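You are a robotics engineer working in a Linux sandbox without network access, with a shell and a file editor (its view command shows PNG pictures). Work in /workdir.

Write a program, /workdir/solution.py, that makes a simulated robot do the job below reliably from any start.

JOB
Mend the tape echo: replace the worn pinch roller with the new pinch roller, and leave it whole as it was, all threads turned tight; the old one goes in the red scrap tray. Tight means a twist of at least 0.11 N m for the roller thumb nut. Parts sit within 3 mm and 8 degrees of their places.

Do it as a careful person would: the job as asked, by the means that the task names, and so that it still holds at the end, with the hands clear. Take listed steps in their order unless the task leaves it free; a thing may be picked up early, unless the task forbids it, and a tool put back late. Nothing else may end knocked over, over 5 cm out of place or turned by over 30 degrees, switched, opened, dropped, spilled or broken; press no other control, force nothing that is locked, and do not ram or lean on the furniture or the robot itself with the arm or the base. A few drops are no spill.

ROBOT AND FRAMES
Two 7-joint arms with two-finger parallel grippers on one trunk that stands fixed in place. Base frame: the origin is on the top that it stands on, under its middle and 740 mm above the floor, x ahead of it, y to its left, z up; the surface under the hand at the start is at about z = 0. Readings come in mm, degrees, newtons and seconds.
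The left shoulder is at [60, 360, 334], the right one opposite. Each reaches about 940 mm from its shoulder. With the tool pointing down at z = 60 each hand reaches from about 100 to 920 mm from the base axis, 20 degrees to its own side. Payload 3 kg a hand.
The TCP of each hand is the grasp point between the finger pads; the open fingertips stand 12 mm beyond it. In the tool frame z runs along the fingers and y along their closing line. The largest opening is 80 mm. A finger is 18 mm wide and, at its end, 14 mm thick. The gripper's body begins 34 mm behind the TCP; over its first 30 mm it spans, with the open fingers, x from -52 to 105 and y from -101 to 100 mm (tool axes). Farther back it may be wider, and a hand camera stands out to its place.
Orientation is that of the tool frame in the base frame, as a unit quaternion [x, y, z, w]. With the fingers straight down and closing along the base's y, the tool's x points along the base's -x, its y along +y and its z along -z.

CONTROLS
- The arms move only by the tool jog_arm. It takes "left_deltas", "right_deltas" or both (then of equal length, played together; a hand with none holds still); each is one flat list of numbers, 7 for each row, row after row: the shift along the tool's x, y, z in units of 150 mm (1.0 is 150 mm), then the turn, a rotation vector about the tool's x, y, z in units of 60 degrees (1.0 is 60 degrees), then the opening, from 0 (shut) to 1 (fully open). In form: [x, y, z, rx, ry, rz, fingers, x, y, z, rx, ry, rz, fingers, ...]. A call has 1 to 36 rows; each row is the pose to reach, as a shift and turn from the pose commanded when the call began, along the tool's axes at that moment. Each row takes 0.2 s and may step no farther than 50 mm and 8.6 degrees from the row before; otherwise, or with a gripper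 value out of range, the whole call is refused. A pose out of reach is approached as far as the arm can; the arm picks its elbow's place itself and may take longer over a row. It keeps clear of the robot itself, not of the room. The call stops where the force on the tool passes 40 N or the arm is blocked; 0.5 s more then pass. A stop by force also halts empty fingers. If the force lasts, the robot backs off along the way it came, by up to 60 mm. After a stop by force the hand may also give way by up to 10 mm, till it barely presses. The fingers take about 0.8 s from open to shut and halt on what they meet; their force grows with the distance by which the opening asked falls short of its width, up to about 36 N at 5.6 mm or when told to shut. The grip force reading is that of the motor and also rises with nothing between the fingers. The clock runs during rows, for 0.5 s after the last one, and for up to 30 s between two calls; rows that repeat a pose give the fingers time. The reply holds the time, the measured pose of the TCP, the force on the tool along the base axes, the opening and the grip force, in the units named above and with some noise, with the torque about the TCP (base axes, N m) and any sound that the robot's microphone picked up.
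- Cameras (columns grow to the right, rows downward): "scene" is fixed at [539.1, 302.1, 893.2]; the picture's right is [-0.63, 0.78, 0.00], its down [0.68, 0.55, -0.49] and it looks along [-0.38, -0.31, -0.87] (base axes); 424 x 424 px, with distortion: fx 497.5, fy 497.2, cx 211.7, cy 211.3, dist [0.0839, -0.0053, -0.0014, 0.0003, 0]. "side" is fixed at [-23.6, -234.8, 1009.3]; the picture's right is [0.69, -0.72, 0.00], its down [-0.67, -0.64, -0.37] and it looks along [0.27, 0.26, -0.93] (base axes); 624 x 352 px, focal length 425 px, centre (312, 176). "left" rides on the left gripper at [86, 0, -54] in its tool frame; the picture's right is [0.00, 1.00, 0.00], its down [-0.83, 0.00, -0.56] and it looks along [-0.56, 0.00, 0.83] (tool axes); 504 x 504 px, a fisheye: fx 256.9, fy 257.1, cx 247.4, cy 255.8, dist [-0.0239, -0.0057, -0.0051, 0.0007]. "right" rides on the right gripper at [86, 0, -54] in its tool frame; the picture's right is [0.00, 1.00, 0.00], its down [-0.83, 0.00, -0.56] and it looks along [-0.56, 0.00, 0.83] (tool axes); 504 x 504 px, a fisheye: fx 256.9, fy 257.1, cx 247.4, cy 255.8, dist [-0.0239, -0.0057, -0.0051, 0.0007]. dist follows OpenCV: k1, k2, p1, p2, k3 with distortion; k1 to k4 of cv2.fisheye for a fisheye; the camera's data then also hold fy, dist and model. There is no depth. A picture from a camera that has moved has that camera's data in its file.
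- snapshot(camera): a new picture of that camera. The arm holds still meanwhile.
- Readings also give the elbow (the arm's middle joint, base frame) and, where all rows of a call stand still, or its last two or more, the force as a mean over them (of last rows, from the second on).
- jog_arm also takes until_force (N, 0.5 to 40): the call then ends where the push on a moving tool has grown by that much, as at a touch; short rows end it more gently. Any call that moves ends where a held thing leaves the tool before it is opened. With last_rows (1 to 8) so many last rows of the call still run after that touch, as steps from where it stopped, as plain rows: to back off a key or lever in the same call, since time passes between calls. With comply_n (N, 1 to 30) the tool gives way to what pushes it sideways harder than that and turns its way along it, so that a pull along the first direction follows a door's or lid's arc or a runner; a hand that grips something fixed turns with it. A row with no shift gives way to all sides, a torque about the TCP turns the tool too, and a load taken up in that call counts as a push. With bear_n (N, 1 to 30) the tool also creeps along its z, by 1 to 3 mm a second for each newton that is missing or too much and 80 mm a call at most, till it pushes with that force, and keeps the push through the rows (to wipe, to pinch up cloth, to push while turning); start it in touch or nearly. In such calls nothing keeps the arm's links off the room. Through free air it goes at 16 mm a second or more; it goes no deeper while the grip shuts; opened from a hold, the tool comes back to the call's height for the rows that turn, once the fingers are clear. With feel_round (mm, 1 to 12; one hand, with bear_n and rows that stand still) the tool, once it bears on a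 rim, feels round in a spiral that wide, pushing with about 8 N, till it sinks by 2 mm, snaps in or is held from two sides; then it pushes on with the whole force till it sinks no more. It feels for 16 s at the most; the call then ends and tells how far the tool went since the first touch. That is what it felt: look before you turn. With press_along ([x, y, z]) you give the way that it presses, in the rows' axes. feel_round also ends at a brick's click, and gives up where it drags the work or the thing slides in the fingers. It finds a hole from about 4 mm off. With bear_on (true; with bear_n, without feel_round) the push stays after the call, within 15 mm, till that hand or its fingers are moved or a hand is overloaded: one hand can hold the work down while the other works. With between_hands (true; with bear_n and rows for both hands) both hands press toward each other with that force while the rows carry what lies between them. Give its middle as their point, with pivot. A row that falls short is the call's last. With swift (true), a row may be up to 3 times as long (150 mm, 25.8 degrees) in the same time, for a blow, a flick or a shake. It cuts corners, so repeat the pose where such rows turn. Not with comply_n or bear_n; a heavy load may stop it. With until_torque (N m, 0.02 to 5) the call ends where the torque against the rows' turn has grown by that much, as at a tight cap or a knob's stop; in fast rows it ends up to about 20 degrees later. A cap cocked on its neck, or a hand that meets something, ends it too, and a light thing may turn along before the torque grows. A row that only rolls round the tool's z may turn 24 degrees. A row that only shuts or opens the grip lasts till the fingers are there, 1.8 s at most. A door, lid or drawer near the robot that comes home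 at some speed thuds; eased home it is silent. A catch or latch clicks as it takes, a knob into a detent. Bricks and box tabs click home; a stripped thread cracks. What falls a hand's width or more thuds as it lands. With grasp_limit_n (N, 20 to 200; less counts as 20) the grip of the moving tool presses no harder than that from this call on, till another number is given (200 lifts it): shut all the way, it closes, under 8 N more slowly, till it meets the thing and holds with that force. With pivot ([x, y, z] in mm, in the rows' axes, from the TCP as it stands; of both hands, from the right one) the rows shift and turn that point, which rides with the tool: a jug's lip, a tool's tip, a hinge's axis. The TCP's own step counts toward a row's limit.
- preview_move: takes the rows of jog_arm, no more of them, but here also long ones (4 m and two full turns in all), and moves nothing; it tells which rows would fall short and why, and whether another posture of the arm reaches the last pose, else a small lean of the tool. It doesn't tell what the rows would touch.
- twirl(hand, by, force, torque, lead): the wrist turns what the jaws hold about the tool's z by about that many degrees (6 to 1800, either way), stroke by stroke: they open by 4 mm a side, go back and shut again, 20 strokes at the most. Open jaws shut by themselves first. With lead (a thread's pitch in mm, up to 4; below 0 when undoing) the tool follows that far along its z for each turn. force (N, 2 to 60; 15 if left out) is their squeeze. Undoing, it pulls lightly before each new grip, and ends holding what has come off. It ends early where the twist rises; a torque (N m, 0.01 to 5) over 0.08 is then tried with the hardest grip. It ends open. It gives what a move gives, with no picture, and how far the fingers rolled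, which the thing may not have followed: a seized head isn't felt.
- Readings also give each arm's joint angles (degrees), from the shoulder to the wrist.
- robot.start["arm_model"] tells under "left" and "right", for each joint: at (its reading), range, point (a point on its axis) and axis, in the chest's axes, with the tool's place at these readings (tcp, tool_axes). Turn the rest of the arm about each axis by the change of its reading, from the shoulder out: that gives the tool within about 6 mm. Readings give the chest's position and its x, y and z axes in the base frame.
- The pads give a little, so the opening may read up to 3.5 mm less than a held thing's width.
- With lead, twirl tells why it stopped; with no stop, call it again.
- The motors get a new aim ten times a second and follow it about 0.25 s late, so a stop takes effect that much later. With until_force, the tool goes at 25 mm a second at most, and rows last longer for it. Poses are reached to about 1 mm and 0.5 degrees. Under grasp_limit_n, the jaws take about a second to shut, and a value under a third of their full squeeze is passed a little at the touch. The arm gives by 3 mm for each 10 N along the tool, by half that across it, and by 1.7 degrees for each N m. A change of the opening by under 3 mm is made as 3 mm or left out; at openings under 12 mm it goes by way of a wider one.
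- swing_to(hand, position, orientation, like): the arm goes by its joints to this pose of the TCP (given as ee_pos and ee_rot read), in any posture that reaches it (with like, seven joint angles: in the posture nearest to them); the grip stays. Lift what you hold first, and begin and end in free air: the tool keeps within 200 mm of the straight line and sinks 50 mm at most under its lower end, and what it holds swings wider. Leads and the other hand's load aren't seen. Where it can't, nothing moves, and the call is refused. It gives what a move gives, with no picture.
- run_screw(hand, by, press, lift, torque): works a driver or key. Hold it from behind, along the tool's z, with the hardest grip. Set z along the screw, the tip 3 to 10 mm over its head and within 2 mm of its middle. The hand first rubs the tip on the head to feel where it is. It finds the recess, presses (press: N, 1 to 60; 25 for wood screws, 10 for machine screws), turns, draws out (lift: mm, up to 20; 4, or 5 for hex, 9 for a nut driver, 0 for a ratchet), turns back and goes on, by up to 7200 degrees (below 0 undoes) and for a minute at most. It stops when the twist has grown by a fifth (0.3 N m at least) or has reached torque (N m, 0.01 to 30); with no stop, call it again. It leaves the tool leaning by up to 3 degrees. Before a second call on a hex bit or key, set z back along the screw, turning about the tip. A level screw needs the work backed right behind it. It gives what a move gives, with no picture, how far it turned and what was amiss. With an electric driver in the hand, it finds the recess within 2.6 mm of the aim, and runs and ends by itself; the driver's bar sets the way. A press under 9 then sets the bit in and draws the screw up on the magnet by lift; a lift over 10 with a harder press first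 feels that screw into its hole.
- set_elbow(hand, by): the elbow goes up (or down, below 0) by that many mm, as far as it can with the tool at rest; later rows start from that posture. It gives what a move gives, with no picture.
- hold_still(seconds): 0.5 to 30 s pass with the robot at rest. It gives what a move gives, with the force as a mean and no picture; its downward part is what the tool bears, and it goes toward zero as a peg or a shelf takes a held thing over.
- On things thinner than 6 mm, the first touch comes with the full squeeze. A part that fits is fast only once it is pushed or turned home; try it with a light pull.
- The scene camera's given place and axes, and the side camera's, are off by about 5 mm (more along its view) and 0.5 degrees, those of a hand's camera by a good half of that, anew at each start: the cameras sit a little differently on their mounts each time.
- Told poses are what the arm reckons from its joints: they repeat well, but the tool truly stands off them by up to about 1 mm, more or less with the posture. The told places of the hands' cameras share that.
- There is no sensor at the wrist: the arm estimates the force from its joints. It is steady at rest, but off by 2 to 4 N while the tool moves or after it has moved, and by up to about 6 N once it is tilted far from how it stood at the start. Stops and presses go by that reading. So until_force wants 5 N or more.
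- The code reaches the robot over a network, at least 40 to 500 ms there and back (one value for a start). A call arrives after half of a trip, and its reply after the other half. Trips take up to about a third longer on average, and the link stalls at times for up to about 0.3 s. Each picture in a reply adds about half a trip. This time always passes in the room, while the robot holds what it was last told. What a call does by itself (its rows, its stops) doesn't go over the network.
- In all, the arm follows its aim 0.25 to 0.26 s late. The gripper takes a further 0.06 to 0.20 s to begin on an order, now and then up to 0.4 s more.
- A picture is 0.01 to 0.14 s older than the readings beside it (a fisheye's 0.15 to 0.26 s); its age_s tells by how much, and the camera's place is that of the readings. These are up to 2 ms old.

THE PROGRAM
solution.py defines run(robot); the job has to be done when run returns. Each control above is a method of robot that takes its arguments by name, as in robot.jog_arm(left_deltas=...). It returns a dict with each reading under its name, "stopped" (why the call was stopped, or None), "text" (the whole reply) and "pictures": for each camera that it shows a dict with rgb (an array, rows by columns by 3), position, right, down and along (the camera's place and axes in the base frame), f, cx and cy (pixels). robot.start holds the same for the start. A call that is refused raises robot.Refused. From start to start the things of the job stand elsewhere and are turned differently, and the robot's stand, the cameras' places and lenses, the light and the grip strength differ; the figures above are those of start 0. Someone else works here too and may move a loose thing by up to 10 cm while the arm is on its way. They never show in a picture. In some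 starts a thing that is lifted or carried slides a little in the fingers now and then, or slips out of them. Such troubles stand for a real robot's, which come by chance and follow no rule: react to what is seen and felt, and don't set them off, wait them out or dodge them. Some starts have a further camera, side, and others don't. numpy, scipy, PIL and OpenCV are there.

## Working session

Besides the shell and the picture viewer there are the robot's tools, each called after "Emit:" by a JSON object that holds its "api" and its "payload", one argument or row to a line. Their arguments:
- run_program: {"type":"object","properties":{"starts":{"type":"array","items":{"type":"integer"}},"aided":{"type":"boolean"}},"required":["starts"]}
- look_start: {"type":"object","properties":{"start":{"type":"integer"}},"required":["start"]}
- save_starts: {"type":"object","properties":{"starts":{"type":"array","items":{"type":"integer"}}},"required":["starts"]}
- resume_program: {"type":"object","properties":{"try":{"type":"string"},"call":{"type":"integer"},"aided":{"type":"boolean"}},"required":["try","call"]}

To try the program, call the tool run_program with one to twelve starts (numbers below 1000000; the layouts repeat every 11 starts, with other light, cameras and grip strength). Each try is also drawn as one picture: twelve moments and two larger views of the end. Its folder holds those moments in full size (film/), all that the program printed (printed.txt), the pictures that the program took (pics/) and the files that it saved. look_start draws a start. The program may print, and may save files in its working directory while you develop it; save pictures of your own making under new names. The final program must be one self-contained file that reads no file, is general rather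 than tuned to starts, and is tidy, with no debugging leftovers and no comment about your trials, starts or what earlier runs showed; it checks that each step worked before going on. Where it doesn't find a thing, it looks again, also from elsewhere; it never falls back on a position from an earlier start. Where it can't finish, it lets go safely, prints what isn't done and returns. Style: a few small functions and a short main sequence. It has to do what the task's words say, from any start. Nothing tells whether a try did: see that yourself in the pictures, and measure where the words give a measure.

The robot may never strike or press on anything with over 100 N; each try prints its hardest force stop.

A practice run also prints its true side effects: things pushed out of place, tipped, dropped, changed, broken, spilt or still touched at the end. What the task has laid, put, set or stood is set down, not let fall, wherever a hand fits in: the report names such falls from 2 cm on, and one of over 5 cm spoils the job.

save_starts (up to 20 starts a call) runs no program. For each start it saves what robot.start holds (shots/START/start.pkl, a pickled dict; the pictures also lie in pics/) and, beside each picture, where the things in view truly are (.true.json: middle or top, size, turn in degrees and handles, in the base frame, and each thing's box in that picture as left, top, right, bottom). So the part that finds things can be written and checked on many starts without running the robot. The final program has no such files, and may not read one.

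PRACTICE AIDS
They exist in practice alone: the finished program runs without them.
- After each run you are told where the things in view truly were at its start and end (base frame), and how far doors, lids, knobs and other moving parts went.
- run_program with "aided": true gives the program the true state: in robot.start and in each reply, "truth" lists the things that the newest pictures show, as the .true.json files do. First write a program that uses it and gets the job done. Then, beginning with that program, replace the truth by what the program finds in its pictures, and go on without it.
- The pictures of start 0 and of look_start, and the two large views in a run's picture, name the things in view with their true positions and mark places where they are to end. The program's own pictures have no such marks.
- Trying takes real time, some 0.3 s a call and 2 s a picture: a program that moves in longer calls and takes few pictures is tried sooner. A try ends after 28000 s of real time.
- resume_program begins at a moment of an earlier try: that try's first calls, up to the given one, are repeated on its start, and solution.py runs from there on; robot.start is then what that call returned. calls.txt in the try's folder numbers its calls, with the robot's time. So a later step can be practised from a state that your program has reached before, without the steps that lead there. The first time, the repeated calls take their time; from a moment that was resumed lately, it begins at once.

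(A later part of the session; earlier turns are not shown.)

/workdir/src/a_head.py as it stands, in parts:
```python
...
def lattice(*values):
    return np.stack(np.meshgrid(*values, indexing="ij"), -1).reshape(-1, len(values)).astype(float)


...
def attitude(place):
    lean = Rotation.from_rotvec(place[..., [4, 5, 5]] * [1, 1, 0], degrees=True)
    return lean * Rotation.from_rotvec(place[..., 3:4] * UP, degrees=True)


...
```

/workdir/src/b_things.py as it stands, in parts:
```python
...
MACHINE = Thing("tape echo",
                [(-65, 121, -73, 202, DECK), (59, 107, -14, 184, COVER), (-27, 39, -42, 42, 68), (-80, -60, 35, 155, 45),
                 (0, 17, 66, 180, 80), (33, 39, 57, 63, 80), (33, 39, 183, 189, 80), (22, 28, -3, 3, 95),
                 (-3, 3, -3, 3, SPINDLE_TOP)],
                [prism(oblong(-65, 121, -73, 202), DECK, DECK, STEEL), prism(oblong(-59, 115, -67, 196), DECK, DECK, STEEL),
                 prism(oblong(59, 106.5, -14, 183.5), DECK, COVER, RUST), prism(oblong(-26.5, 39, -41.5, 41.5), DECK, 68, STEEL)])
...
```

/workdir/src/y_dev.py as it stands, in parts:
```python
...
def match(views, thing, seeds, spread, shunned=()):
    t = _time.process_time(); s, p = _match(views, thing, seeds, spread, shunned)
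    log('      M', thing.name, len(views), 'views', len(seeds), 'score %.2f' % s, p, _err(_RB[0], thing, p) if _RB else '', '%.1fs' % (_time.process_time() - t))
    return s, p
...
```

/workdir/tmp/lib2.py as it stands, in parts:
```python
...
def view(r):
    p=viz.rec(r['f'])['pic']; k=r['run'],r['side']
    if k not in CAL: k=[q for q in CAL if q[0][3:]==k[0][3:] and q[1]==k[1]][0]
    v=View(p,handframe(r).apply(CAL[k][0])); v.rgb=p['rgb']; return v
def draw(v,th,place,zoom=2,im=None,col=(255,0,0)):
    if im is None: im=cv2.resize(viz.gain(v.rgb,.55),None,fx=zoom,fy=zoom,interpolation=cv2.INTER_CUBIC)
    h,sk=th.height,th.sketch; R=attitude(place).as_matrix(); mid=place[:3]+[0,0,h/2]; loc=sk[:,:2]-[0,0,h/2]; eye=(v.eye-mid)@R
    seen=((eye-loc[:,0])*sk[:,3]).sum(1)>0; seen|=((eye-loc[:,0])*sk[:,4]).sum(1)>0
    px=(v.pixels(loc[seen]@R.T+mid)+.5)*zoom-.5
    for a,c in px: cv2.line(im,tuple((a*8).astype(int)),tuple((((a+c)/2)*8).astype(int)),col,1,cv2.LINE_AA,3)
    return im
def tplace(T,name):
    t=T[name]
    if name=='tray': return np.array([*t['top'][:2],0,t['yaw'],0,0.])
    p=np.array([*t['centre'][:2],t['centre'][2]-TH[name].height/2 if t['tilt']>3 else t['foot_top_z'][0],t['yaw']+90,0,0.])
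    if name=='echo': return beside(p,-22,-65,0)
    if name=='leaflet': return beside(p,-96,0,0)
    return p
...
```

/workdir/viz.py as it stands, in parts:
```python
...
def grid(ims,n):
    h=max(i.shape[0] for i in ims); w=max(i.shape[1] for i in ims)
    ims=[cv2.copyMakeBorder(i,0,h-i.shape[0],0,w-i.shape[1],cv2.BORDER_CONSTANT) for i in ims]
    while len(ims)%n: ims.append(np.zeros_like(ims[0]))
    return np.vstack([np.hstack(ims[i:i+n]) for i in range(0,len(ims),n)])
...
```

```bash
cd /workdir; cat > tmp/m1.py <<'E'
from lib2 import *
rs=[r for r in I if r['run'][:3]=='013' and r['note'] and r['note'][0]=='find' and r['note'][1]=='tape echo' and 'echo' in r['T']]
out=[]
for r in rs:
    v=view(r); tp=tplace(r['T'],'echo'); span=range(-12,13,2)
    s,p=match([v],MACHINE,r['note'][2]+lattice(span,span,[0],1.5*np.arange(-4,5,2),[0],[0]),[1.5,1.5,0,1.5,0,0])
    e=attitude(tp).inv().apply((p-tp)[:3])
    out.append((s,e,r,p,tp))
E=np.array([o[1] for o in out]); print(E.mean(0),np.median(E,0),E.std(0))
out.sort(key=lambda o:o[0])
ims=[]
for s,e,r,p,tp in out[:4]+out[-2:]:
    print(r['f'],s,e); v=view(r); ims.append(cv2.resize(draw(v,MACHINE,p),None,fx=.62,fy=.62,interpolation=cv2.INTER_AREA))
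cv2.imwrite('/workdir/tmp/a.png',viz.grid(ims,3)[...,::-1])
E
cd tmp; python m1.py; cat ../viz.py | head -40
```

```text
[0.1  0.28 0.  ] [0.05 0.14 0.  ] [1.58 0.97 0.  ]
/workdir/runs/013_start47/p149.pkl 0.34506162850143995 [-1.51  2.74  0.  ]
/workdir/runs/013_start55/p070.pkl 0.37487759332832293 [7.46 3.88 0.  ]
/workdir/runs/013_start47/p050.pkl 0.3870326369542806 [ 9.47 -0.02  0.  ]
/workdir/runs/013_start52/p110.pkl 0.39509633527149757 [0.35 1.59 0.  ]
/workdir/runs/013_start53/p172.pkl 0.7892603957904655 [0.75 0.14 0.  ]
/workdir/runs/013_start53/p191.pkl 0.8033883415628982 [0.43 0.14 0.  ]
import numpy as np, cv2, pickle, json
def project(p, X):
    X=np.asarray(X,float); d=X-np.array(p['position'])
    x,y,z=d@np.array(p['right']),d@np.array(p['down']),d@np.array(p['along'])
    k=np.array(p.get('dist',[0]*5)); fy=p.get('fy',p['f'])
    if p.get('model')=='fisheye':
        r=np.hypot(x,y); t=np.arctan2(r,z); t2=t*t
        s=t*(1+t2*(k[0]+t2*(k[1]+t2*(k[2]+t2*k[3]))))/np.maximum(r,1e-9)
        u,v=x*s,y*s
    else:
        a,b=x/z,y/z; r2=a*a+b*b; s=1+r2*(k[0]+r2*(k[1]+r2*k[4]))
        u=a*s+2*k[2]*a*b+k[3]*(r2+2*a*a); v=b*s+k[2]*(r2+2*b*b)+2*k[3]*a*b
    return np.stack([p['f']*u+p['cx'],fy*v+p['cy']],-1)
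def plane(p,o,ex,ey,w,h,res):
    gx,gy=np.meshgrid(np.arange(-w/2,w/2,res),np.arange(-h/2,h/2,res))
    X=np.array(o,float)+gx[...,None]*np.array(ex,float)+gy[...,None]*np.array(ey,float)
    uv=project(p,X).astype(np.float32)
    return cv2.remap(p['rgb'],uv[...,0],uv[...,1],cv2.INTER_CUBIC)
def persp(p,target,fov,n=700,up=(0,0,1)):
    c=np.array(p['position']); a=np.array(target,float)-c; a/=np.linalg.norm(a)
    r=np.cross(a,up); r/=np.linalg.norm(r); d=np.cross(a,r)
    w=2*np.tan(np.radians(fov/2))*100
    return plane(p,c+100*a,r,d,w,w,w/n)[:n,:n]
def load(f):
    if f.endswith('.pkl'): return pickle.load(open(f,'rb'))['pic']
    p=json.load(open(f[:-4]+'.json')); p={k:(np.array(v) if isinstance(v,list) else v) for k,v in p.items()}
    p['rgb']=cv2.imread(f)[...,::-1].copy(); return p
def gain(im,g=0.7):
    f=im.astype(np.float32); f/=np.percentile(f,99.5)+1e-6
    return (np.clip(f,0,1)**g*255).astype(np.uint8)
def save(f,im): cv2.imwrite(f,np.ascontiguousarray(im[...,::-1]))
def grid(ims,n):
    h=max(i.shape[0] for i in ims); w=max(i.shape[1] for i in ims)
    ims=[cv2.copyMakeBorder(i,0,h-i.shape[0],0,w-i.shape[1],cv2.BORDER_CONSTANT) for i in ims]
    while len(ims)%n: ims.append(np.zeros_like(ims[0]))
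    return np.vstack([np.hstack(ims[i:i+n]) for i in range(0,len(ims),n)])
def ruled(p,o,ex,ey,w,h,res,step=20,g=0.6):
    im=gain(plane(p,o,ex,ey,w,h,res),g).copy()
    for k in range(-int(w/2)//step*step,int(w/2),step):
        x=int((w/2+k)/res); cv2.putText(im,str(k),(x-10,12),0,0.35,(255,255,0))
```

View /workdir/tmp/a.png

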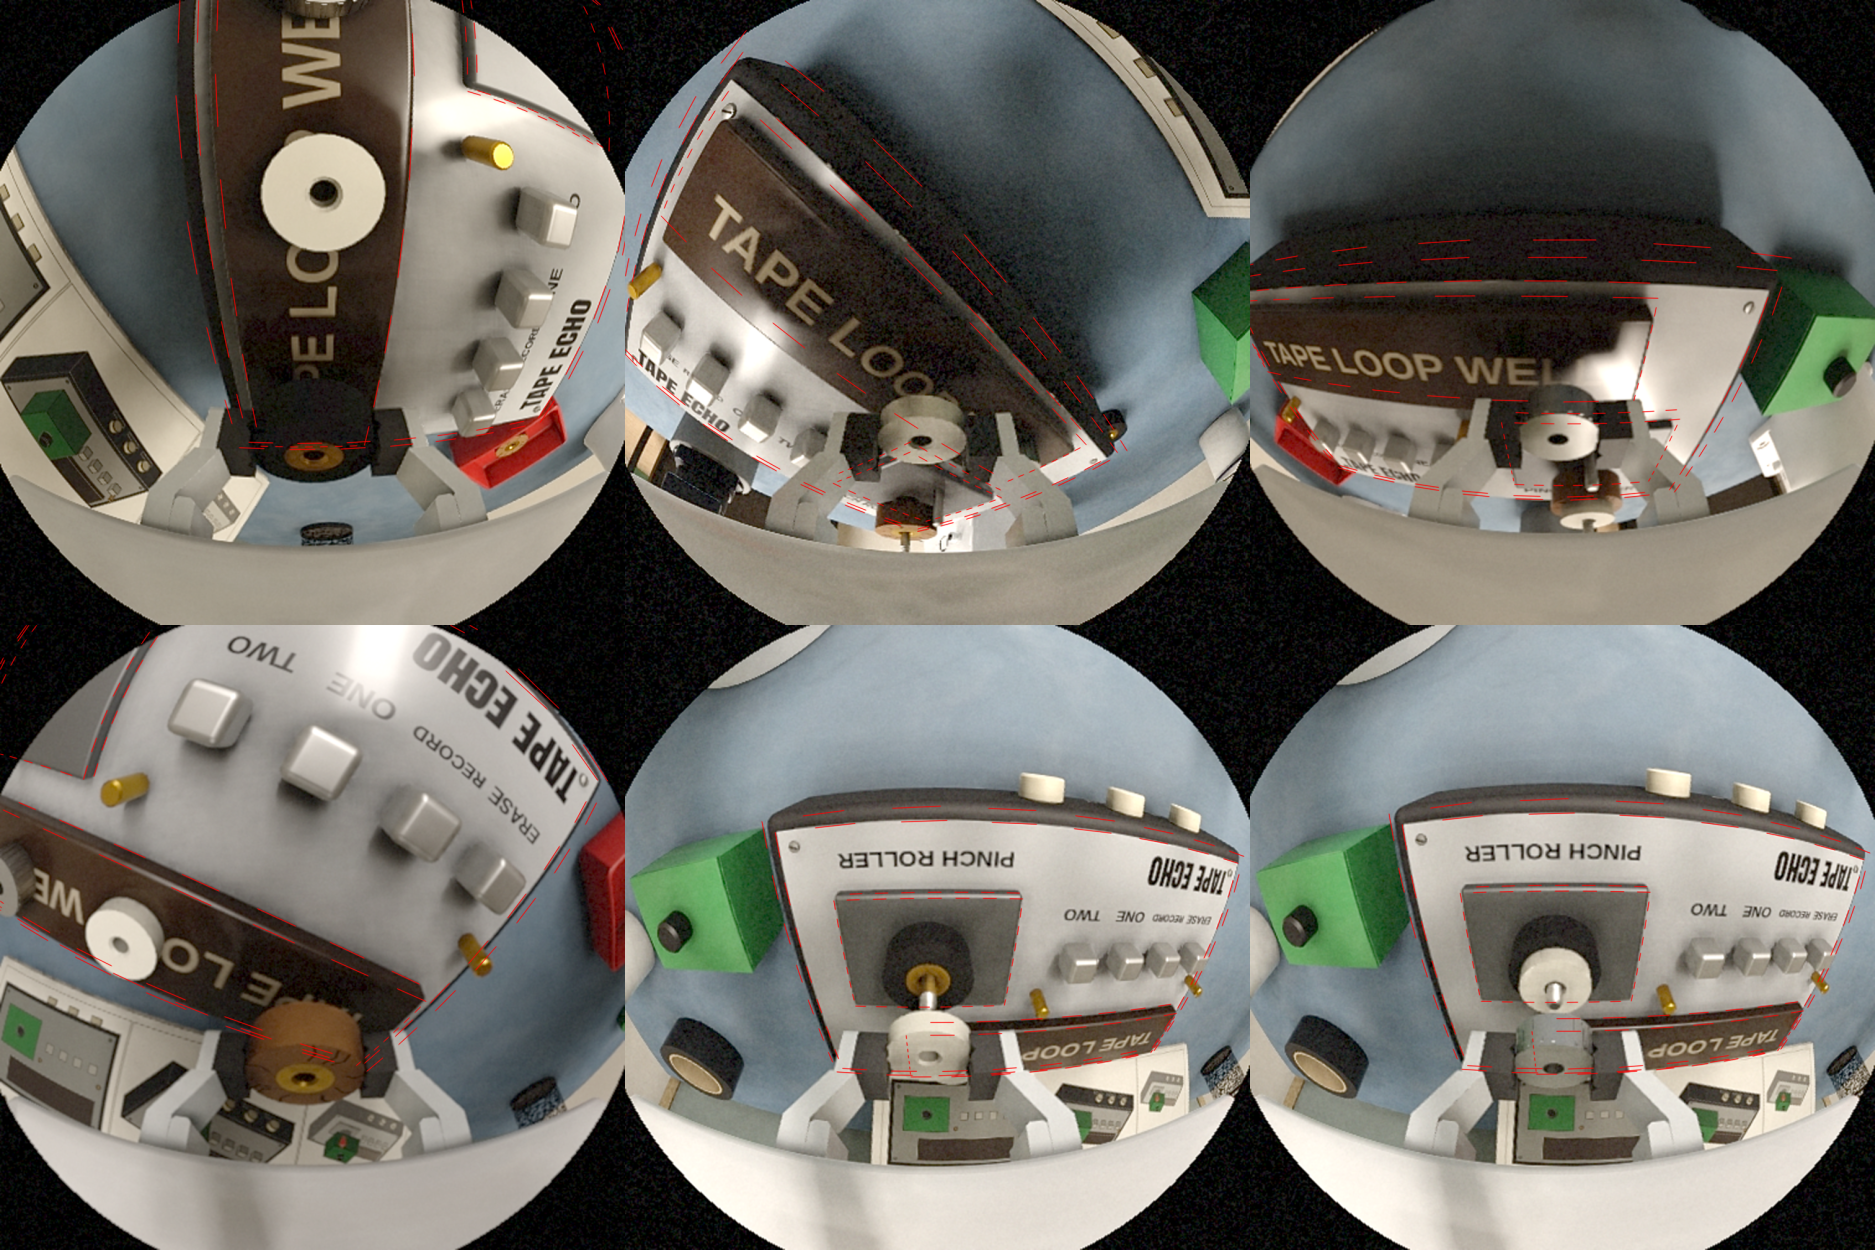

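```bash
cd /workdir; grep -A1 "snap.*tape echo" runs/013_start53/log.txt | grep -v "^--" | cut -c1-150; grep "T echo" runs/013_start53/log.txt; grep -A1 "snap.*'tray'" runs/013_start*/log.txt | grep " M " | cut -c1-150; cat > tmp/m2.py <<'E'
from lib2 import *
for r in I:
  if r['run']=='013_start53' and r['note'] and r['note'][0]=='find' and r['note'][1]=='tape echo' and 'echo' in r['T']:
    v=view(r); tp=tplace(r['T'],'echo'); span=range(-12,13,2)
    s,p=match([v],MACHINE,r['note'][2]+lattice(span,span,[0],1.5*np.arange(-4,5,2),[0],[0]),[1.5,1.5,0,1.5,0,0])
    print(r['f'],s,p,tp,r['T']['echo']['centre'])
E
cd tmp; python m2.py
```

```text
49 snap left put>aimed>find>find ('find', 'tape echo', array([ 271.4, -213.6,    0. ,    7.5,    0. ,    0. ]), array([ 271.4, -213.6,    0. ,    7.5,
      M tape echo 1 views 845 score 0.63 [ 271.4 -215.5    0.     8.1    0.     0. ] err [ 2.7 -0.2  0.   0.1] tilt 0 0.2s
67 snap left put>aimed>find>find ('find', 'tape echo', array([ 271.4, -215.5,    0. ,    8.1,    0. ,    0. ]), array([ 271.4, -215.5,    0. ,    8.1,
      M tape echo 1 views 845 score 0.61 [ 271.5 -214.4    0.     8.2    0.     0. ] err [2.8 0.9 0.  0.2] tilt 0 0.2s
86 snap left put>aimed>find>find ('find', 'tape echo', array([ 271.5, -214.4,    0. ,    8.2,    0. ,    0. ]), array([ 271.5, -214.4,    0. ,    8.2,
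      M tape echo 1 views 845 score 0.42 [ 270.8 -215.1    0.     7.9    0.     0. ] err [ 2.1  0.2  0.  -0.1] tilt 0 0.2s
130 snap left put>aimed>find>find ('find', 'tape echo', array([ 270.8, -215.1,    0. ,    7.9,    0. ,    0. ]), array([ 270.8, -215.1,    0. ,    7.9
      T new roller [271.0, -216.0, 131.0] yaw 126.0 tilt 0 [123.0, 139.0]
153 snap left put>aimed>find>find ('find', 'tape echo', array([ 272.1, -214.9,    0. ,    8.2,    0. ,    0. ]), array([ 272.1, -214.9,    0. ,    8.2
      T new roller [272.0, -216.0, 131.0] yaw 126.0 tilt 1 [123.0, 140.0]
172 snap left put>aimed>find>find ('find', 'tape echo', array([ 270.1, -215.6,    0. ,    7.5,    0. ,    0. ]), array([ 270.1, -215.6,    0. ,    7.5
      T washer [269.0, -215.0, 128.0] yaw -82.0 tilt 1 [123.0, 132.0]
191 snap left put>aimed>find>find ('find', 'tape echo', array([ 272. , -215.3,    0. ,    8.1,    0. ,    0. ]), array([ 272. , -215.3,    0. ,    8.1
      M tape echo 1 views 845 score 0.80 [ 271.6 -215.3    0.     7.9    0.     0. ] err [ 2.9 -0.   0.  -0.1] tilt 0 0.2s
214 snap left put>aimed>find>find ('find', 'tape echo', array([ 271.6, -215.3,    0. ,    7.9,    0. ,    0. ]), array([ 271.6, -215.3,    0. ,    7.9
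      T hood [277.0, -214.0, 165.0] yaw -82.0 tilt 0 [126.0, 203.0]
      T echo [284.0, -148.0, 55.0] yaw -82.0 tilt 0 [0.0, 110.0]
runs/013_start46/log.txt-      M tray 1 views 845 score 0.65 [249.3 378.5   0.   -1.3   0.    0. ] err [ 3.3 -1.5 -0.3] 0.2s
runs/013_start46/log.txt-      M hood 2 views 30009 score 1.09 [ 296.9 -109.9    0.     5.5    0.     0. ] err [-0.1 -0.9  0.   0.5] tilt 0 1.3s
runs/013_start47/log.txt-      M tape echo 2 views 30000 score 0.78 [ 236.6 -141.1    0.   -29.1    0.     0. ] err [ 1.3  0.4  0.  -0.1] tilt 0 2.6s
runs/013_start47/log.txt-      M tape echo 2 views 30000 score 0.80 [ 236.7 -141.     0.   -29.1    0.     0. ] err [ 1.4  0.6  0.  -0.1] tilt 0 2.5s
runs/013_start47/log.txt-      M new roller 2 views 30009 score 0.85 [ 353.1  -72.    72.  -139.     0.     0. ] err [-0.9  1.   0.   0. ] tilt 0 1.0s
runs/013_start49/log.txt-      M tray 1 views 845 score 0.78 [253.1 267.9   0.   72.2   0.    0. ] err [6.1 3.9 0.2] 0.2s
runs/013_start49/log.txt-      M hood 2 views 30009 score 1.06 [ 333.5 -322.4    0.   179.3    0.     0. ] err [  -0.5    2.6    0.  -179.7] tilt 0 1.
runs/013_start50/log.txt-      M tray 1 views 845 score 0.76 [210.4 255.3   0.  -12.3   0.    0. ] err [-0.6  0.3 -0.3] 0.2s
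runs/013_start50/log.txt-      M thumb nut 2 views 30018 score 0.90 [180.8 -46.6 101.  -13.4   0.    0. ] err [-0.2  0.4  0.   0. ] tilt 0 0.9s
runs/013_start52/log.txt-      M hood 2 views 30009 score 0.94 [231.1 -32.2  62.  -16.8   0.    0. ] err [ 0.1 -1.2 -2.   0.2] tilt 0 1.6s
runs/013_start52/log.txt-      M tape echo 2 views 30000 score 0.80 [223.3 -27.5   0.  -17.7   0.    0. ] err [ 0.6  1.   0.  -0.7] tilt 0 2.6s
runs/013_start54/log.txt-      M tray 1 views 845 score 0.76 [200.1 194.5   0.   77.2   0.    0. ] err [ 1.1 -0.5  0.2] 0.2s
runs/013_start54/log.txt-      M new roller 2 views 30009 score 0.93 [ 283.1 -401.4    0.    41.5    0.     0. ] err [0.1 1.6 0.  0. ] tilt 0 1.0s
runs/013_start55/log.txt-      M tape echo 2 views 30000 score 0.75 [ 174.  -133.5    0.   -12.9    0.     0. ] err [ 1.4  0.5  0.  -0.9] tilt 0 2.5s
/workdir/runs/013_start53/p049.pkl 0.6252857668863954 [ 271.37 -215.41    0.      8.11    0.      0.  ] [ 271.26 -215.43    0.      8.      0.      0.  ] [284.0, -148.0, 55.0]
/workdir/runs/013_start53/p067.pkl 0.6138210250254149 [ 271.45 -214.27    0.      8.18    0.      0.  ] [ 271.26 -215.43    0.      8.      0.      0.  ] [284.0, -148.0, 55.0]
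/workdir/runs/013_start53/p086.pkl 0.4206828952949412 [ 270.87 -215.01    0.      7.94    0.      0.  ] [ 271.26 -215.43    0.      8.      0.      0.  ] [284.0, -148.0, 55.0]
/workdir/runs/013_start53/p130.pkl 0.743344851003219 [ 272.14 -214.85    0.      8.19    0.      0.  ] [ 271.26 -215.43    0.      8.      0.      0.  ] [284.0, -148.0, 55.0]
/workdir/runs/013_start53/p153.pkl 0.738200729814767 [ 271.57 -215.34    0.      8.06    0.      0.  ] [ 271.26 -215.43    0.      8.      0.      0.  ] [284.0, -148.0, 55.0]
/workdir/runs/013_start53/p172.pkl 0.7892603957904655 [ 271.98 -215.19    0.      8.08    0.      0.  ] [ 271.26 -215.43    0.      8.      0.      0.  ] [284.0, -148.0, 55.0]
/workdir/runs/013_start53/p191.pkl 0.8033883415628982 [ 271.67 -215.23    0.      7.97    0.      0.  ] [ 271.26 -215.43    0.      8.      0.      0.  ] [284.0, -148.0, 55.0]
/workdir/runs/013_start53/p214.pkl 0.5170618477195856 [ 270.5  -215.44    0.      8.2     0.      0.  ] [ 271.26 -215.43    0.      8.      0.      0.  ] [284.0, -148.0, 55.0]
```

```bash
cd /workdir; grep -n "T hood" runs/013_start49/log.txt | head -20; n=$(grep -n "SEARCH hood" runs/013_start49/log.txt | cut -d: -f1); sed -n "$((n-14)),$((n+1))p" runs/013_start49/log.txt | sed -e 's/ q \[[^]]*\]//' | cut -c1-190; echo; n=$(grep -n "SEARCH hood" runs/013_start46/log.txt | cut -d: -f1); sed -n "$((n-14)),$((n+12))p" runs/013_start46/log.txt | sed -e 's/ q \[[^]]*\]//' | cut -c1-220
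```

```text
3:      T hood [204.0, -100.0, 101.0] yaw -92.0 tilt 0 [62.0, 139.0]
51:      T hood [205.0, -99.0, 166.0] yaw -92.0 tilt 0 [128.0, 205.0]
53:      T hood [415.0, -342.0, 123.0] yaw -92.0 tilt 0 [84.0, 162.0]
55:      T hood [415.0, -341.0, 123.0] yaw -92.0 tilt 0 [84.0, 161.0]
57:      T hood [415.0, -342.0, 62.0] yaw -92.0 tilt 0 [24.0, 101.0]
59:      T hood [416.0, -342.0, 38.0] yaw -92.0 tilt 0 [0.0, 77.0]
374:      T hood [334.0, -325.0, 38.0] yaw -91.0 tilt 0 [0.0, 77.0]
401:      T hood [334.0, -324.0, 38.0] yaw -91.0 tilt 0 [0.0, 77.0]
403:      T hood [334.0, -323.0, 63.0] yaw -91.0 tilt 1 [24.0, 102.0]
405:      T hood [235.0, -152.0, 166.0] yaw 47.0 tilt 0 [127.0, 204.0]
407:      T hood [205.0, -100.0, 166.0] yaw 89.0 tilt 0 [127.0, 204.0]
412:      T hood [204.0, -100.0, 166.0] yaw 88.0 tilt 0 [128.0, 205.0]
414:      T hood [203.0, -101.0, 112.0] yaw 88.0 tilt 0 [74.0, 151.0]
416:      T hood [204.0, -100.0, 102.0] yaw 88.0 tilt 0 [63.0, 140.0]
419:      T hood [204.0, -100.0, 101.0] yaw 88.0 tilt 0 [62.0, 139.0]
      T thumb nut [198.0, -99.0, 107.0] yaw -88.0 tilt 0 [101.0, 113.0]
228 t676 let_go>grip jog_a l {'left_deltas': 2} [198.4 -98.9 113.1] y-132.4 p-0.3 op 37.8 g 0.0 F [-0.8, -1.6, 1.3]  
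229 t677 let_go jog_a l {'left_deltas': 3} [198.2 -98.5 139.2] y-132.4 p-0.3 op 37.8 g 0.0 F [-0.5, -0.7, 1.5]  
230 t678 let_go>lift_elbow set_e l {'by': 300} [198.1 -98.7 139.1] y-132.4 p-0.3 op 37.8 g 0.0 F [-0.4, -0.8, 1.7]  
231 snap left find>find ('find', 'thumb nut', array([198.4, -98.9, 101. ,  -1.4,   0. ,   0. ]), array([199.2, -98.9,   0. ,  -1.4,   0. ,   0. ]))
      M thumb nut 1 views 169 score 1.01 [198.6 -98.1 101.   -1.4   0.    0. ] err [0.6 0.9 0.  0. ] tilt 0 0.1s
232 preview {'left_deltas': 24} ok
   LEG hood seat left cost 1.32 [ 415.  -340.6   75.  -144.     0. ] [ 205.2  -99.   137.  -143.9    0. ] [205.2 -99.   62.   -1.4   0.    0. ] 0.2s
233 t679 take>travel jog_a l {'left_deltas': 1} [198.2 -98.7 145.6] y-132.4 p-0.3 op 37.8 g 0.1 F [-0.6, -2.5, -0.5]  
234 t683 take>travel jog_a l {'left_deltas': 17} [ 415.8 -340.2  145.3] y-144.0 p-0.0 op 37.8 g 0.0 F [-1.7, -1.2, 0.9]  
235 t686 take>lower jog_a l {'left_deltas': 9, 'until_force': 12} [ 415.7 -340.3  103.9] y-144.0 p-0.1 op 37.8 g 0.1 F [1.1, -1.6, 3.0]  
      T hood [334.0, -325.0, 38.0] yaw -91.0 tilt 0 [0.0, 77.0]
236 snap left take>find>find ('find', 'hood', array([ 415. , -340.6,    0. ,   -1.5,    0. ,    0. ]), array([199.2, -98.9,   0. ,  -1.4,   0. ,   0. ]))
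      M hood 1 views 845 score 0.27 [ 409.7 -325.8    0.    -0.3    0.     0. ] err [75.7 -0.8  0.   0.7] tilt 0  <<<< 0.1s
   SEARCH hood [ 415.  -340.6    0.    -1.5    0.     0. ]
237 preview {'left_deltas': 14} left hand would fall short: row 6, 7, 8, 9, 10, 11, 12, 13, 14 (row 6: the arm is stretched; short by 10.0 mm and 8.0 degrees; no clear posture reaches the la

164 t609 take>travel jog_a l {'left_deltas': 1} [339.9 388.8 619.7] y0.1 p0.0 op 36.2 g 0.0 F [-2.1, -1.2, -0.5]  
165 t615 take>travel jog_a l {'left_deltas': 22} [313.4  96.5 304.5] y4.5 p-0.2 op 36.2 g 0.0 F [-0.4, 0.1, 0.0]  
166 t619 take>travel jog_a l {'left_deltas': 16} [ 295.2 -114.9  145.2] y8.1 p0.0 op 36.2 g 0.2 F [-1.3, -0.8, -1.1]  
167 t621 take>lower jog_a l {'left_deltas': 9, 'until_force': 12} [ 295.4 -114.3  104.3] y8.1 p0.1 op 36.2 g 0.0 F [-0.7, -2.9, 0.1]  
168 snap left take>find>find ('find', 'hood', array([ 294.7, -114.4,    0. ,    7.1,    0. ,    0. ]), array([254.8,  37.6,   0. ,   5.7,   0. ,   0. ]))
      M hood 1 views 845 score 1.02 [ 294.5 -114.6    0.     6.6    0.     0. ] err [-0.5  0.4  0.   0.6] tilt 0 0.1s
169 t623 take jog_a l {'left_deltas': 1} [ 294.7 -115.1  104.3] y8.1 p0.1 op 36.2 g 0.0 F [-1.1, -1.4, 1.9]  
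170 t625 take>lower jog_a l {'left_deltas': 6, 'until_force': 12} [ 294.1 -114.3   75.3] y7.7 p-0.0 op 36.2 g 0.0 F [0.1, -0.3, 0.9]  
171 t626 take>grip jog_a l {'left_deltas': 2} [ 294.1 -114.3   75.4] y7.7 p-0.3 op 21.4 g 28.9 F [-1.7, -1.8, 2.3]  
172 t628 put>travel jog_a l {'left_deltas': 6} [ 294.  -114.5  150.4] y7.7 p-0.3 op 0.0 g 21.2 F [-0.4, -2.1, -1.5]  stopped in row 6 (left hand): the held thing left the tool; the commanded pose is now the measured one
      T hood [297.0, -109.0, 38.0] yaw -85.0 tilt 0 [0.0, 77.0]
173 t629 let_go>grip jog_a l {'left_deltas': 2} [ 294.3 -114.3  150.6] y7.7 p-0.3 op 36.0 g 0.1 F [0.3, -1.2, -1.7]  
174 t630 let_go jog_a l {'left_deltas': 3} [ 294.1 -114.1  179.1] y7.7 p-0.3 op 36.0 g 0.1 F [1.1, -2.3, -2.8]  
175 t632 let_go>lift_elbow set_e l {'by': 300} [ 293.7 -114.3  179.5] y7.7 p-0.1 op 36.0 g 0.0 F [0.0, -2.4, 0.1]  
   SEARCH hood [ 294.  -114.5   62.     5.7    0.     0. ]
176 preview {'left_deltas': 12} ok
177 t633 search>search>views_round>travel jog_a l {'left_deltas': 1} [ 293.9 -114.4  179.6] y7.7 p-0.4 op 36.0 g 0.0 F [1.0, -2.2, 0.8]  
178 t636 search>search>views_round>travel jog_a l {'left_deltas': 11} [ 384.1 -137.   199.2] y-63.5 p-19.9 op 36.0 g 0.0 F [-0.8, 0.1, -0.5]  
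179 snap left search>search>views_round ('search', 'hood', array([ 294. , -114.5,   62. ,    5.7,    0. ,    0. ]), array([254.8,  37.6,   0. ,   5.7,   0. ,   0. ]), {'hood': array([ 294. , -114.5,   62. ,    5.7,    0.
180 preview {'left_deltas': 9} ok
181 t637 search>search>views_round>travel jog_a l {'left_deltas': 1} [ 383.4 -137.   200.7] y-64.0 p-20.1 op 36.0 g 0.1 F [-2.2, -2.4, -1.1]  
182 t640 search>search>views_round>travel jog_a l {'left_deltas': 8} [ 257.7 -199.6  199. ] y-63.4 p-19.9 op 36.0 g 0.0 F [0.4, 0.3, -0.7]  
183 snap left search>search>views_round ('search', 'hood', array([ 294. , -114.5,   62. ,    5.7,    0. ,    0. ]), array([254.8,  37.6,   0. ,   5.7,   0. ,   0. ]), {'hood': array([ 294. , -114.5,   62. ,    5.7,    0.
      M hood 2 views 30009 score 1.09 [ 296.9 -109.9    0.     5.5    0.     0. ] err [-0.1 -0.9  0.   0.5] tilt 0 1.3s
      M hood 2 views 40000 score 1.10 [ 297.  -109.8   -0.5    5.3    0.5   -0.3] err [-0.  -0.8 -0.5  0.3] tilt 0 1.6s
184 preview {'left_deltas': 31} ok
   LEG hood seat left cost 0.34 [ 296.9 -109.9   75.     8.     0. ] [260.7  38.2 137.    8.2   0. ] [260.7  38.2  62.    5.7   0.    0. ] 0.1s
```

```bash
cd /workdir; n=$(grep -n "SEARCH new" runs/013_start54/log.txt | cut -d: -f1); sed -n "$((n-4)),$((n+32))p" runs/013_start54/log.txt | sed -e 's/ q \[[^]]*\]//' | cut -c1-200;  echo; n=$(grep -n "SEARCH hood" runs/013_start52/log.txt | cut -d: -f1); sed -n "$((n-14)),$((n+10))p" runs/013_start52/log.txt | sed -e 's/ q \[[^]]*\]//' | cut -c1-220
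```

```text
141 t396 take>lower jog_a l {'left_deltas': 20, 'until_force': 12} [ 223.5 -381.6   45.4] y172.1 p15.1 op 51.3 g 0.0 F [2.2, -0.1, 0.8]  
      T new roller [283.0, -403.0, 8.0] yaw 10.0 tilt 0 [0.0, 16.0]
142 snap left take>find>find ('find', 'new roller', array([ 223.2, -382.1,    0. ,   -4.3,    0. ,    0. ]), array([ 289.8, -165.6,    0. ,   22.5,    0. ,    0. ]))
      M new roller 1 views 169 score 0.08 [ 240.2 -385.9    0.    -4.3    0.     0. ] err [-42.8  17.1   0.    0. ] tilt 0  <<<< 0.1s
   SEARCH new roller [ 223.2 -382.1    0.    -4.3    0.     0. ]
143 preview {'left_deltas': 21} left hand would fall short: row 14, 15, 16, 17, 18, 19, 20, 21 (row 14: the arm would meet the other arm; short by 5.0 mm and 6.0 degrees; no clear posture reaches the 
144 preview {'left_deltas': 21} left hand would fall short: row 8, 9, 10, 11, 12, 13, 14, 15, 16, 17, 18, 19, 20, 21 (row 8: the arm would meet the other arm; short by 5.0 mm and 7.0 degrees; no clear
145 preview {'left_deltas': 21} left hand would fall short: row 11, 12, 13, 14, 15, 16, 17, 18, 19, 20, 21 (row 11: the arm would meet the other arm; short by 4.0 mm and 7.0 degrees; no clear posture 
146 preview {'left_deltas': 21} left hand would fall short: row 9, 10, 11, 12, 13, 14, 15, 16, 17, 18, 19, 20, 21 (row 9: the arm would meet the other arm; short by 11.0 mm and 7.0 degrees; no clear p
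147 preview {'left_deltas': 21} left hand would fall short: row 14, 15, 16, 17, 18, 19, 20, 21 (row 14: the arm is stretched; short by 9.0 mm and 5.0 degrees; no clear posture reaches the last pose fr
148 preview {'left_deltas': 21} left hand would fall short: row 7, 8, 9, 10, 11, 12, 13, 14, 15, 16, 17, 18, 19, 20, 21 (row 7: the arm would meet the other arm; short by 12.0 mm and 7.0 degrees; no c
149 t400 search>search>views_round>views_over_table jog_a l {'left_deltas': 22} [ 223.2 -381.6  321.4] y172.1 p15.0 op 51.3 g 0.1 F [0.0, -1.9, -0.8]  
150 snap left search>search>views_round>views_over_table ('search', 'new roller', array([ 223.2, -382.1,    0. ,   -4.3,    0. ,    0. ]), array([ 289.8, -165.6,    0. ,   22.5,    0. ,    0. ]), {'ho
151 t401 search>search>views_round>views_over_table jog_a l {'left_deltas': 22} [ 223.1 -379.2  329.7] y172.1 p15.0 op 51.3 g 0.1 F [1.1, 1.5, -1.5]  
152 snap left search>search>views_round>views_over_table ('search', 'new roller', array([ 223.2, -382.1,    0. ,   -4.3,    0. ,    0. ]), array([ 289.8, -165.6,    0. ,   22.5,    0. ,    0. ]), {'ho
      M new roller 2 views 30009 score 0.93 [ 283.1 -401.4    0.    41.5    0.     0. ] err [0.1 1.6 0.  0. ] tilt 0 1.0s
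      M new roller 2 views 40000 score 1.00 [ 283.7 -400.9   10.3   -4.3    2.4    4.5] err [ 0.7  2.1 10.3  0. ] tilt 0  <<<< 1.3s
153 preview {'left_deltas': 20} ok
   LEG new roller seat left cost 1.85 [ 283.7 -400.9   24.3 -172.     0. ] [ 289.8 -165.6   90.  -172.     0. ] [ 289.8 -165.6   76.    22.5    0.     0. ] 0.9s
154 t406 take>travel jog_a l {'left_deltas': 1} [ 223.1 -378.4  329.3] y172.1 p15.1 op 51.3 g 0.0 F [1.5, 0.0, 0.5]  
155 t410 take>travel jog_a l {'left_deltas': 16} [ 282.9 -400.2  145.7] y-172.0 p-0.1 op 51.3 g 0.0 F [1.2, -1.8, -0.8]  
156 t414 take>lower jog_a l {'left_deltas': 19, 'until_force': 12} [ 283.3 -400.9   54.4] y-172.1 p-0.1 op 51.3 g 0.1 F [0.9, -0.1, -0.9]  
157 snap left take>find>find ('find', 'new roller', array([ 283.7, -400.9,   10.3,   -4.3,    2.4,    4.5]), array([ 289.8, -165.6,    0. ,   22.5,    0. ,    0. ]))
      M new roller 1 views 169 score 0.71 [ 293.4 -401.5   10.3   -4.3    1.7   -7.3] err [10.4  1.5 10.3  0. ] tilt 0  <<<< 0.1s
158 preview {'left_deltas': 29} ok
   LEG new roller seat left cost 1.94 [ 293.4 -401.5   24.3 -164.     0. ] [ 289.8 -165.6   90.  -164.     0. ] [ 289.8 -165.6   76.    22.5    0.     0. ] 0.9s
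159 t418 take>travel jog_a l {'left_deltas': 7} [ 284.5 -401.2  145.2] y-172.0 p-0.1 op 51.3 g 0.0 F [1.3, 0.3, -0.5]  
160 t419 take>travel jog_a l {'left_deltas': 2} [ 293.4 -401.4  144.8] y-163.9 p0.1 op 51.3 g 0.0 F [2.7, 0.3, -1.4]  
161 t423 take>lower jog_a l {'left_deltas': 19, 'until_force': 12} [ 293.3 -401.3   54.7] y-164.1 p0.1 op 51.3 g 0.0 F [1.8, 0.6, 0.5]  
162 snap left take>find>find ('find', 'new roller', array([ 293.4, -401.5,   10.3,   -4.3,    1.7,   -7.3]), array([ 289.8, -165.6,    0. ,   22.5,    0. ,    0. ]))
      M new roller 1 views 169 score 0.74 [ 293.9 -399.1   10.3   -4.3   -1.7   -4.5] err [10.9  3.9 10.3  0. ] tilt 0  <<<< 0.1s
163 t424 take jog_a l {'left_deltas': 1} [ 293.8 -399.2   54.2] y-164.0 p0.1 op 51.3 g 0.0 F [1.7, 0.7, -1.3]  
164 t427 take>lower jog_a l {'left_deltas': 7, 'until_force': 12} [ 293.3 -399.1   24.4] y-164.1 p0.1 op 51.3 g 0.0 F [-0.7, 1.0, 1.0]  
165 t428 take>grip jog_a l {'left_deltas': 2} [ 294.2 -399.2   24.2] y-164.0 p-0.4 op 35.7 g 34.2 F [0.9, 0.0, -0.3]  
      T new roller [284.0, -402.0, 8.0] yaw 11.0 tilt 0 [0.0, 16.0]
166 t429 put>travel jog_a l {'left_deltas': 1} [ 293.9 -398.8   37.9] y-164.0 p-0.3 op 35.7 g 33.9 F [0.9, -1.0, -0.9]  
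      T new roller [283.0, -402.0, 22.0] yaw 11.0 tilt 0 [14.0, 30.0]

18 t38 take>travel jog_a l {'left_deltas': 1} [340.1 388.8 619.9] y0.1 p0.0 op 36.1 g 0.1 F [-2.3, -0.4, -1.7]  
19 t43 take>travel jog_a l {'left_deltas': 22} [265.3 109.4 297.6] y-10.7 p-0.0 op 36.1 g 0.0 F [-0.7, 1.7, -0.8]  
20 t46 take>travel jog_a l {'left_deltas': 11} [229.  -31.5 162.4] y-16.1 p-0.1 op 36.1 g 0.0 F [-0.7, 0.1, 0.7]  
21 t47 take>lower jog_a l {'left_deltas': 1, 'until_force': 12} [228.8 -31.4 165.9] y-16.1 p0.2 op 36.1 g 0.1 F [-1.2, 0.9, -0.7]  
22 snap left take>find>find ('find', 'hood', array([229.1, -31.8,  62. , -17.2,   0. ,   0. ]), array([223.4, -30. ,   0. , -17.2,   0. ,   0. ]))
      M hood 1 views 845 score 0.94 [230.2 -31.1  62.  -17.2   0.    0. ] err [-0.8 -0.1 -1.  -0.2] tilt 0 0.2s
23 t48 take jog_a l {'left_deltas': 1} [230.1 -31.  165.7] y-16.1 p-0.1 op 36.1 g 0.0 F [-0.5, 2.7, 0.2]  
24 t50 take>lower jog_a l {'left_deltas': 6, 'until_force': 12} [230.1 -31.7 137.4] y-16.1 p-0.1 op 36.1 g 0.0 F [0.7, 0.6, 1.4]  
25 t51 take>grip jog_a l {'left_deltas': 2} [230.5 -31.3 137.2] y-16.0 p0.3 op 21.1 g 41.6 F [1.5, 2.0, 1.7]  
26 t53 put>travel jog_a l {'left_deltas': 5} [230.5 -31.4 197.4] y-16.1 p0.2 op 0.0 g 32.0 F [-0.4, 0.2, -1.3] {'heard': 'pop'} stopped in row 5 (left hand): the held thing left the tool; the commanded pose is now the me
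      T hood [231.0, -31.0, 102.0] yaw -107.0 tilt 0 [63.0, 140.0]
27 t54 let_go>grip jog_a l {'left_deltas': 2} [230.5 -31.4 197.3] y-16.0 p0.1 op 36.0 g 0.2 F [-0.7, -0.3, -0.4]  
28 t55 let_go jog_a l {'left_deltas': 3} [230.3 -31.5 227.4] y-16.1 p0.2 op 36.0 g 0.1 F [0.9, 0.1, -0.6]  
29 t56 let_go>lift_elbow set_e l {'by': 300} [230.3 -31.4 226.8] y-16.1 p0.1 op 36.0 g 0.0 F [0.9, 0.6, -0.9]  
   SEARCH hood [230.5 -31.4   0.  -17.2   0.    0. ]
30 preview {'left_deltas': 9} ok
31 t57 search>search>views_round>travel jog_a l {'left_deltas': 1} [230.3 -31.6 226.8] y-16.0 p0.2 op 36.0 g 0.1 F [-0.7, 0.8, -0.4]  
32 t59 search>search>views_round>travel jog_a l {'left_deltas': 8} [318.3 -58.2 199.8] y-66.4 p-19.9 op 36.0 g 0.0 F [-1.2, 1.3, -0.1]  
33 snap left search>search>views_round ('search', 'hood', array([230.5, -31.4,   0. , -17.2,   0. ,   0. ]), array([223.4, -30. ,   0. , -17.2,   0. ,   0. ]), {'hood': array([230.5, -31.4,   0. , -17.2,   0. ,   0. ]), 
34 preview {'left_deltas': 8} ok
35 t60 search>search>views_round>travel jog_a l {'left_deltas': 1} [318.4 -58.2 199.7] y-66.5 p-19.9 op 36.0 g 0.0 F [-1.1, 1.8, -0.5]  
36 t62 search>search>views_round>travel jog_a l {'left_deltas': 7} [ 190.4 -114.7  199.9] y-66.5 p-20.0 op 36.0 g 0.0 F [-1.0, 0.4, 1.6]  
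37 snap left search>search>views_round ('search', 'hood', array([230.5, -31.4,   0. , -17.2,   0. ,   0. ]), array([223.4, -30. ,   0. , -17.2,   0. ,   0. ]), {'hood': array([230.5, -31.4,   0. , -17.2,   0. ,   0. ]), 
      M hood 2 views 30009 score 0.94 [231.1 -32.2  62.  -16.8   0.    0. ] err [ 0.1 -1.2 -2.   0.2] tilt 0 1.6s
      M hood 2 views 40000 score 0.75 [240.1 -33.   64.7  -9.2  -1.6 -16.3] err [ 9.1 -2.   0.7  7.8] tilt 0  <<<< 1.9s
```

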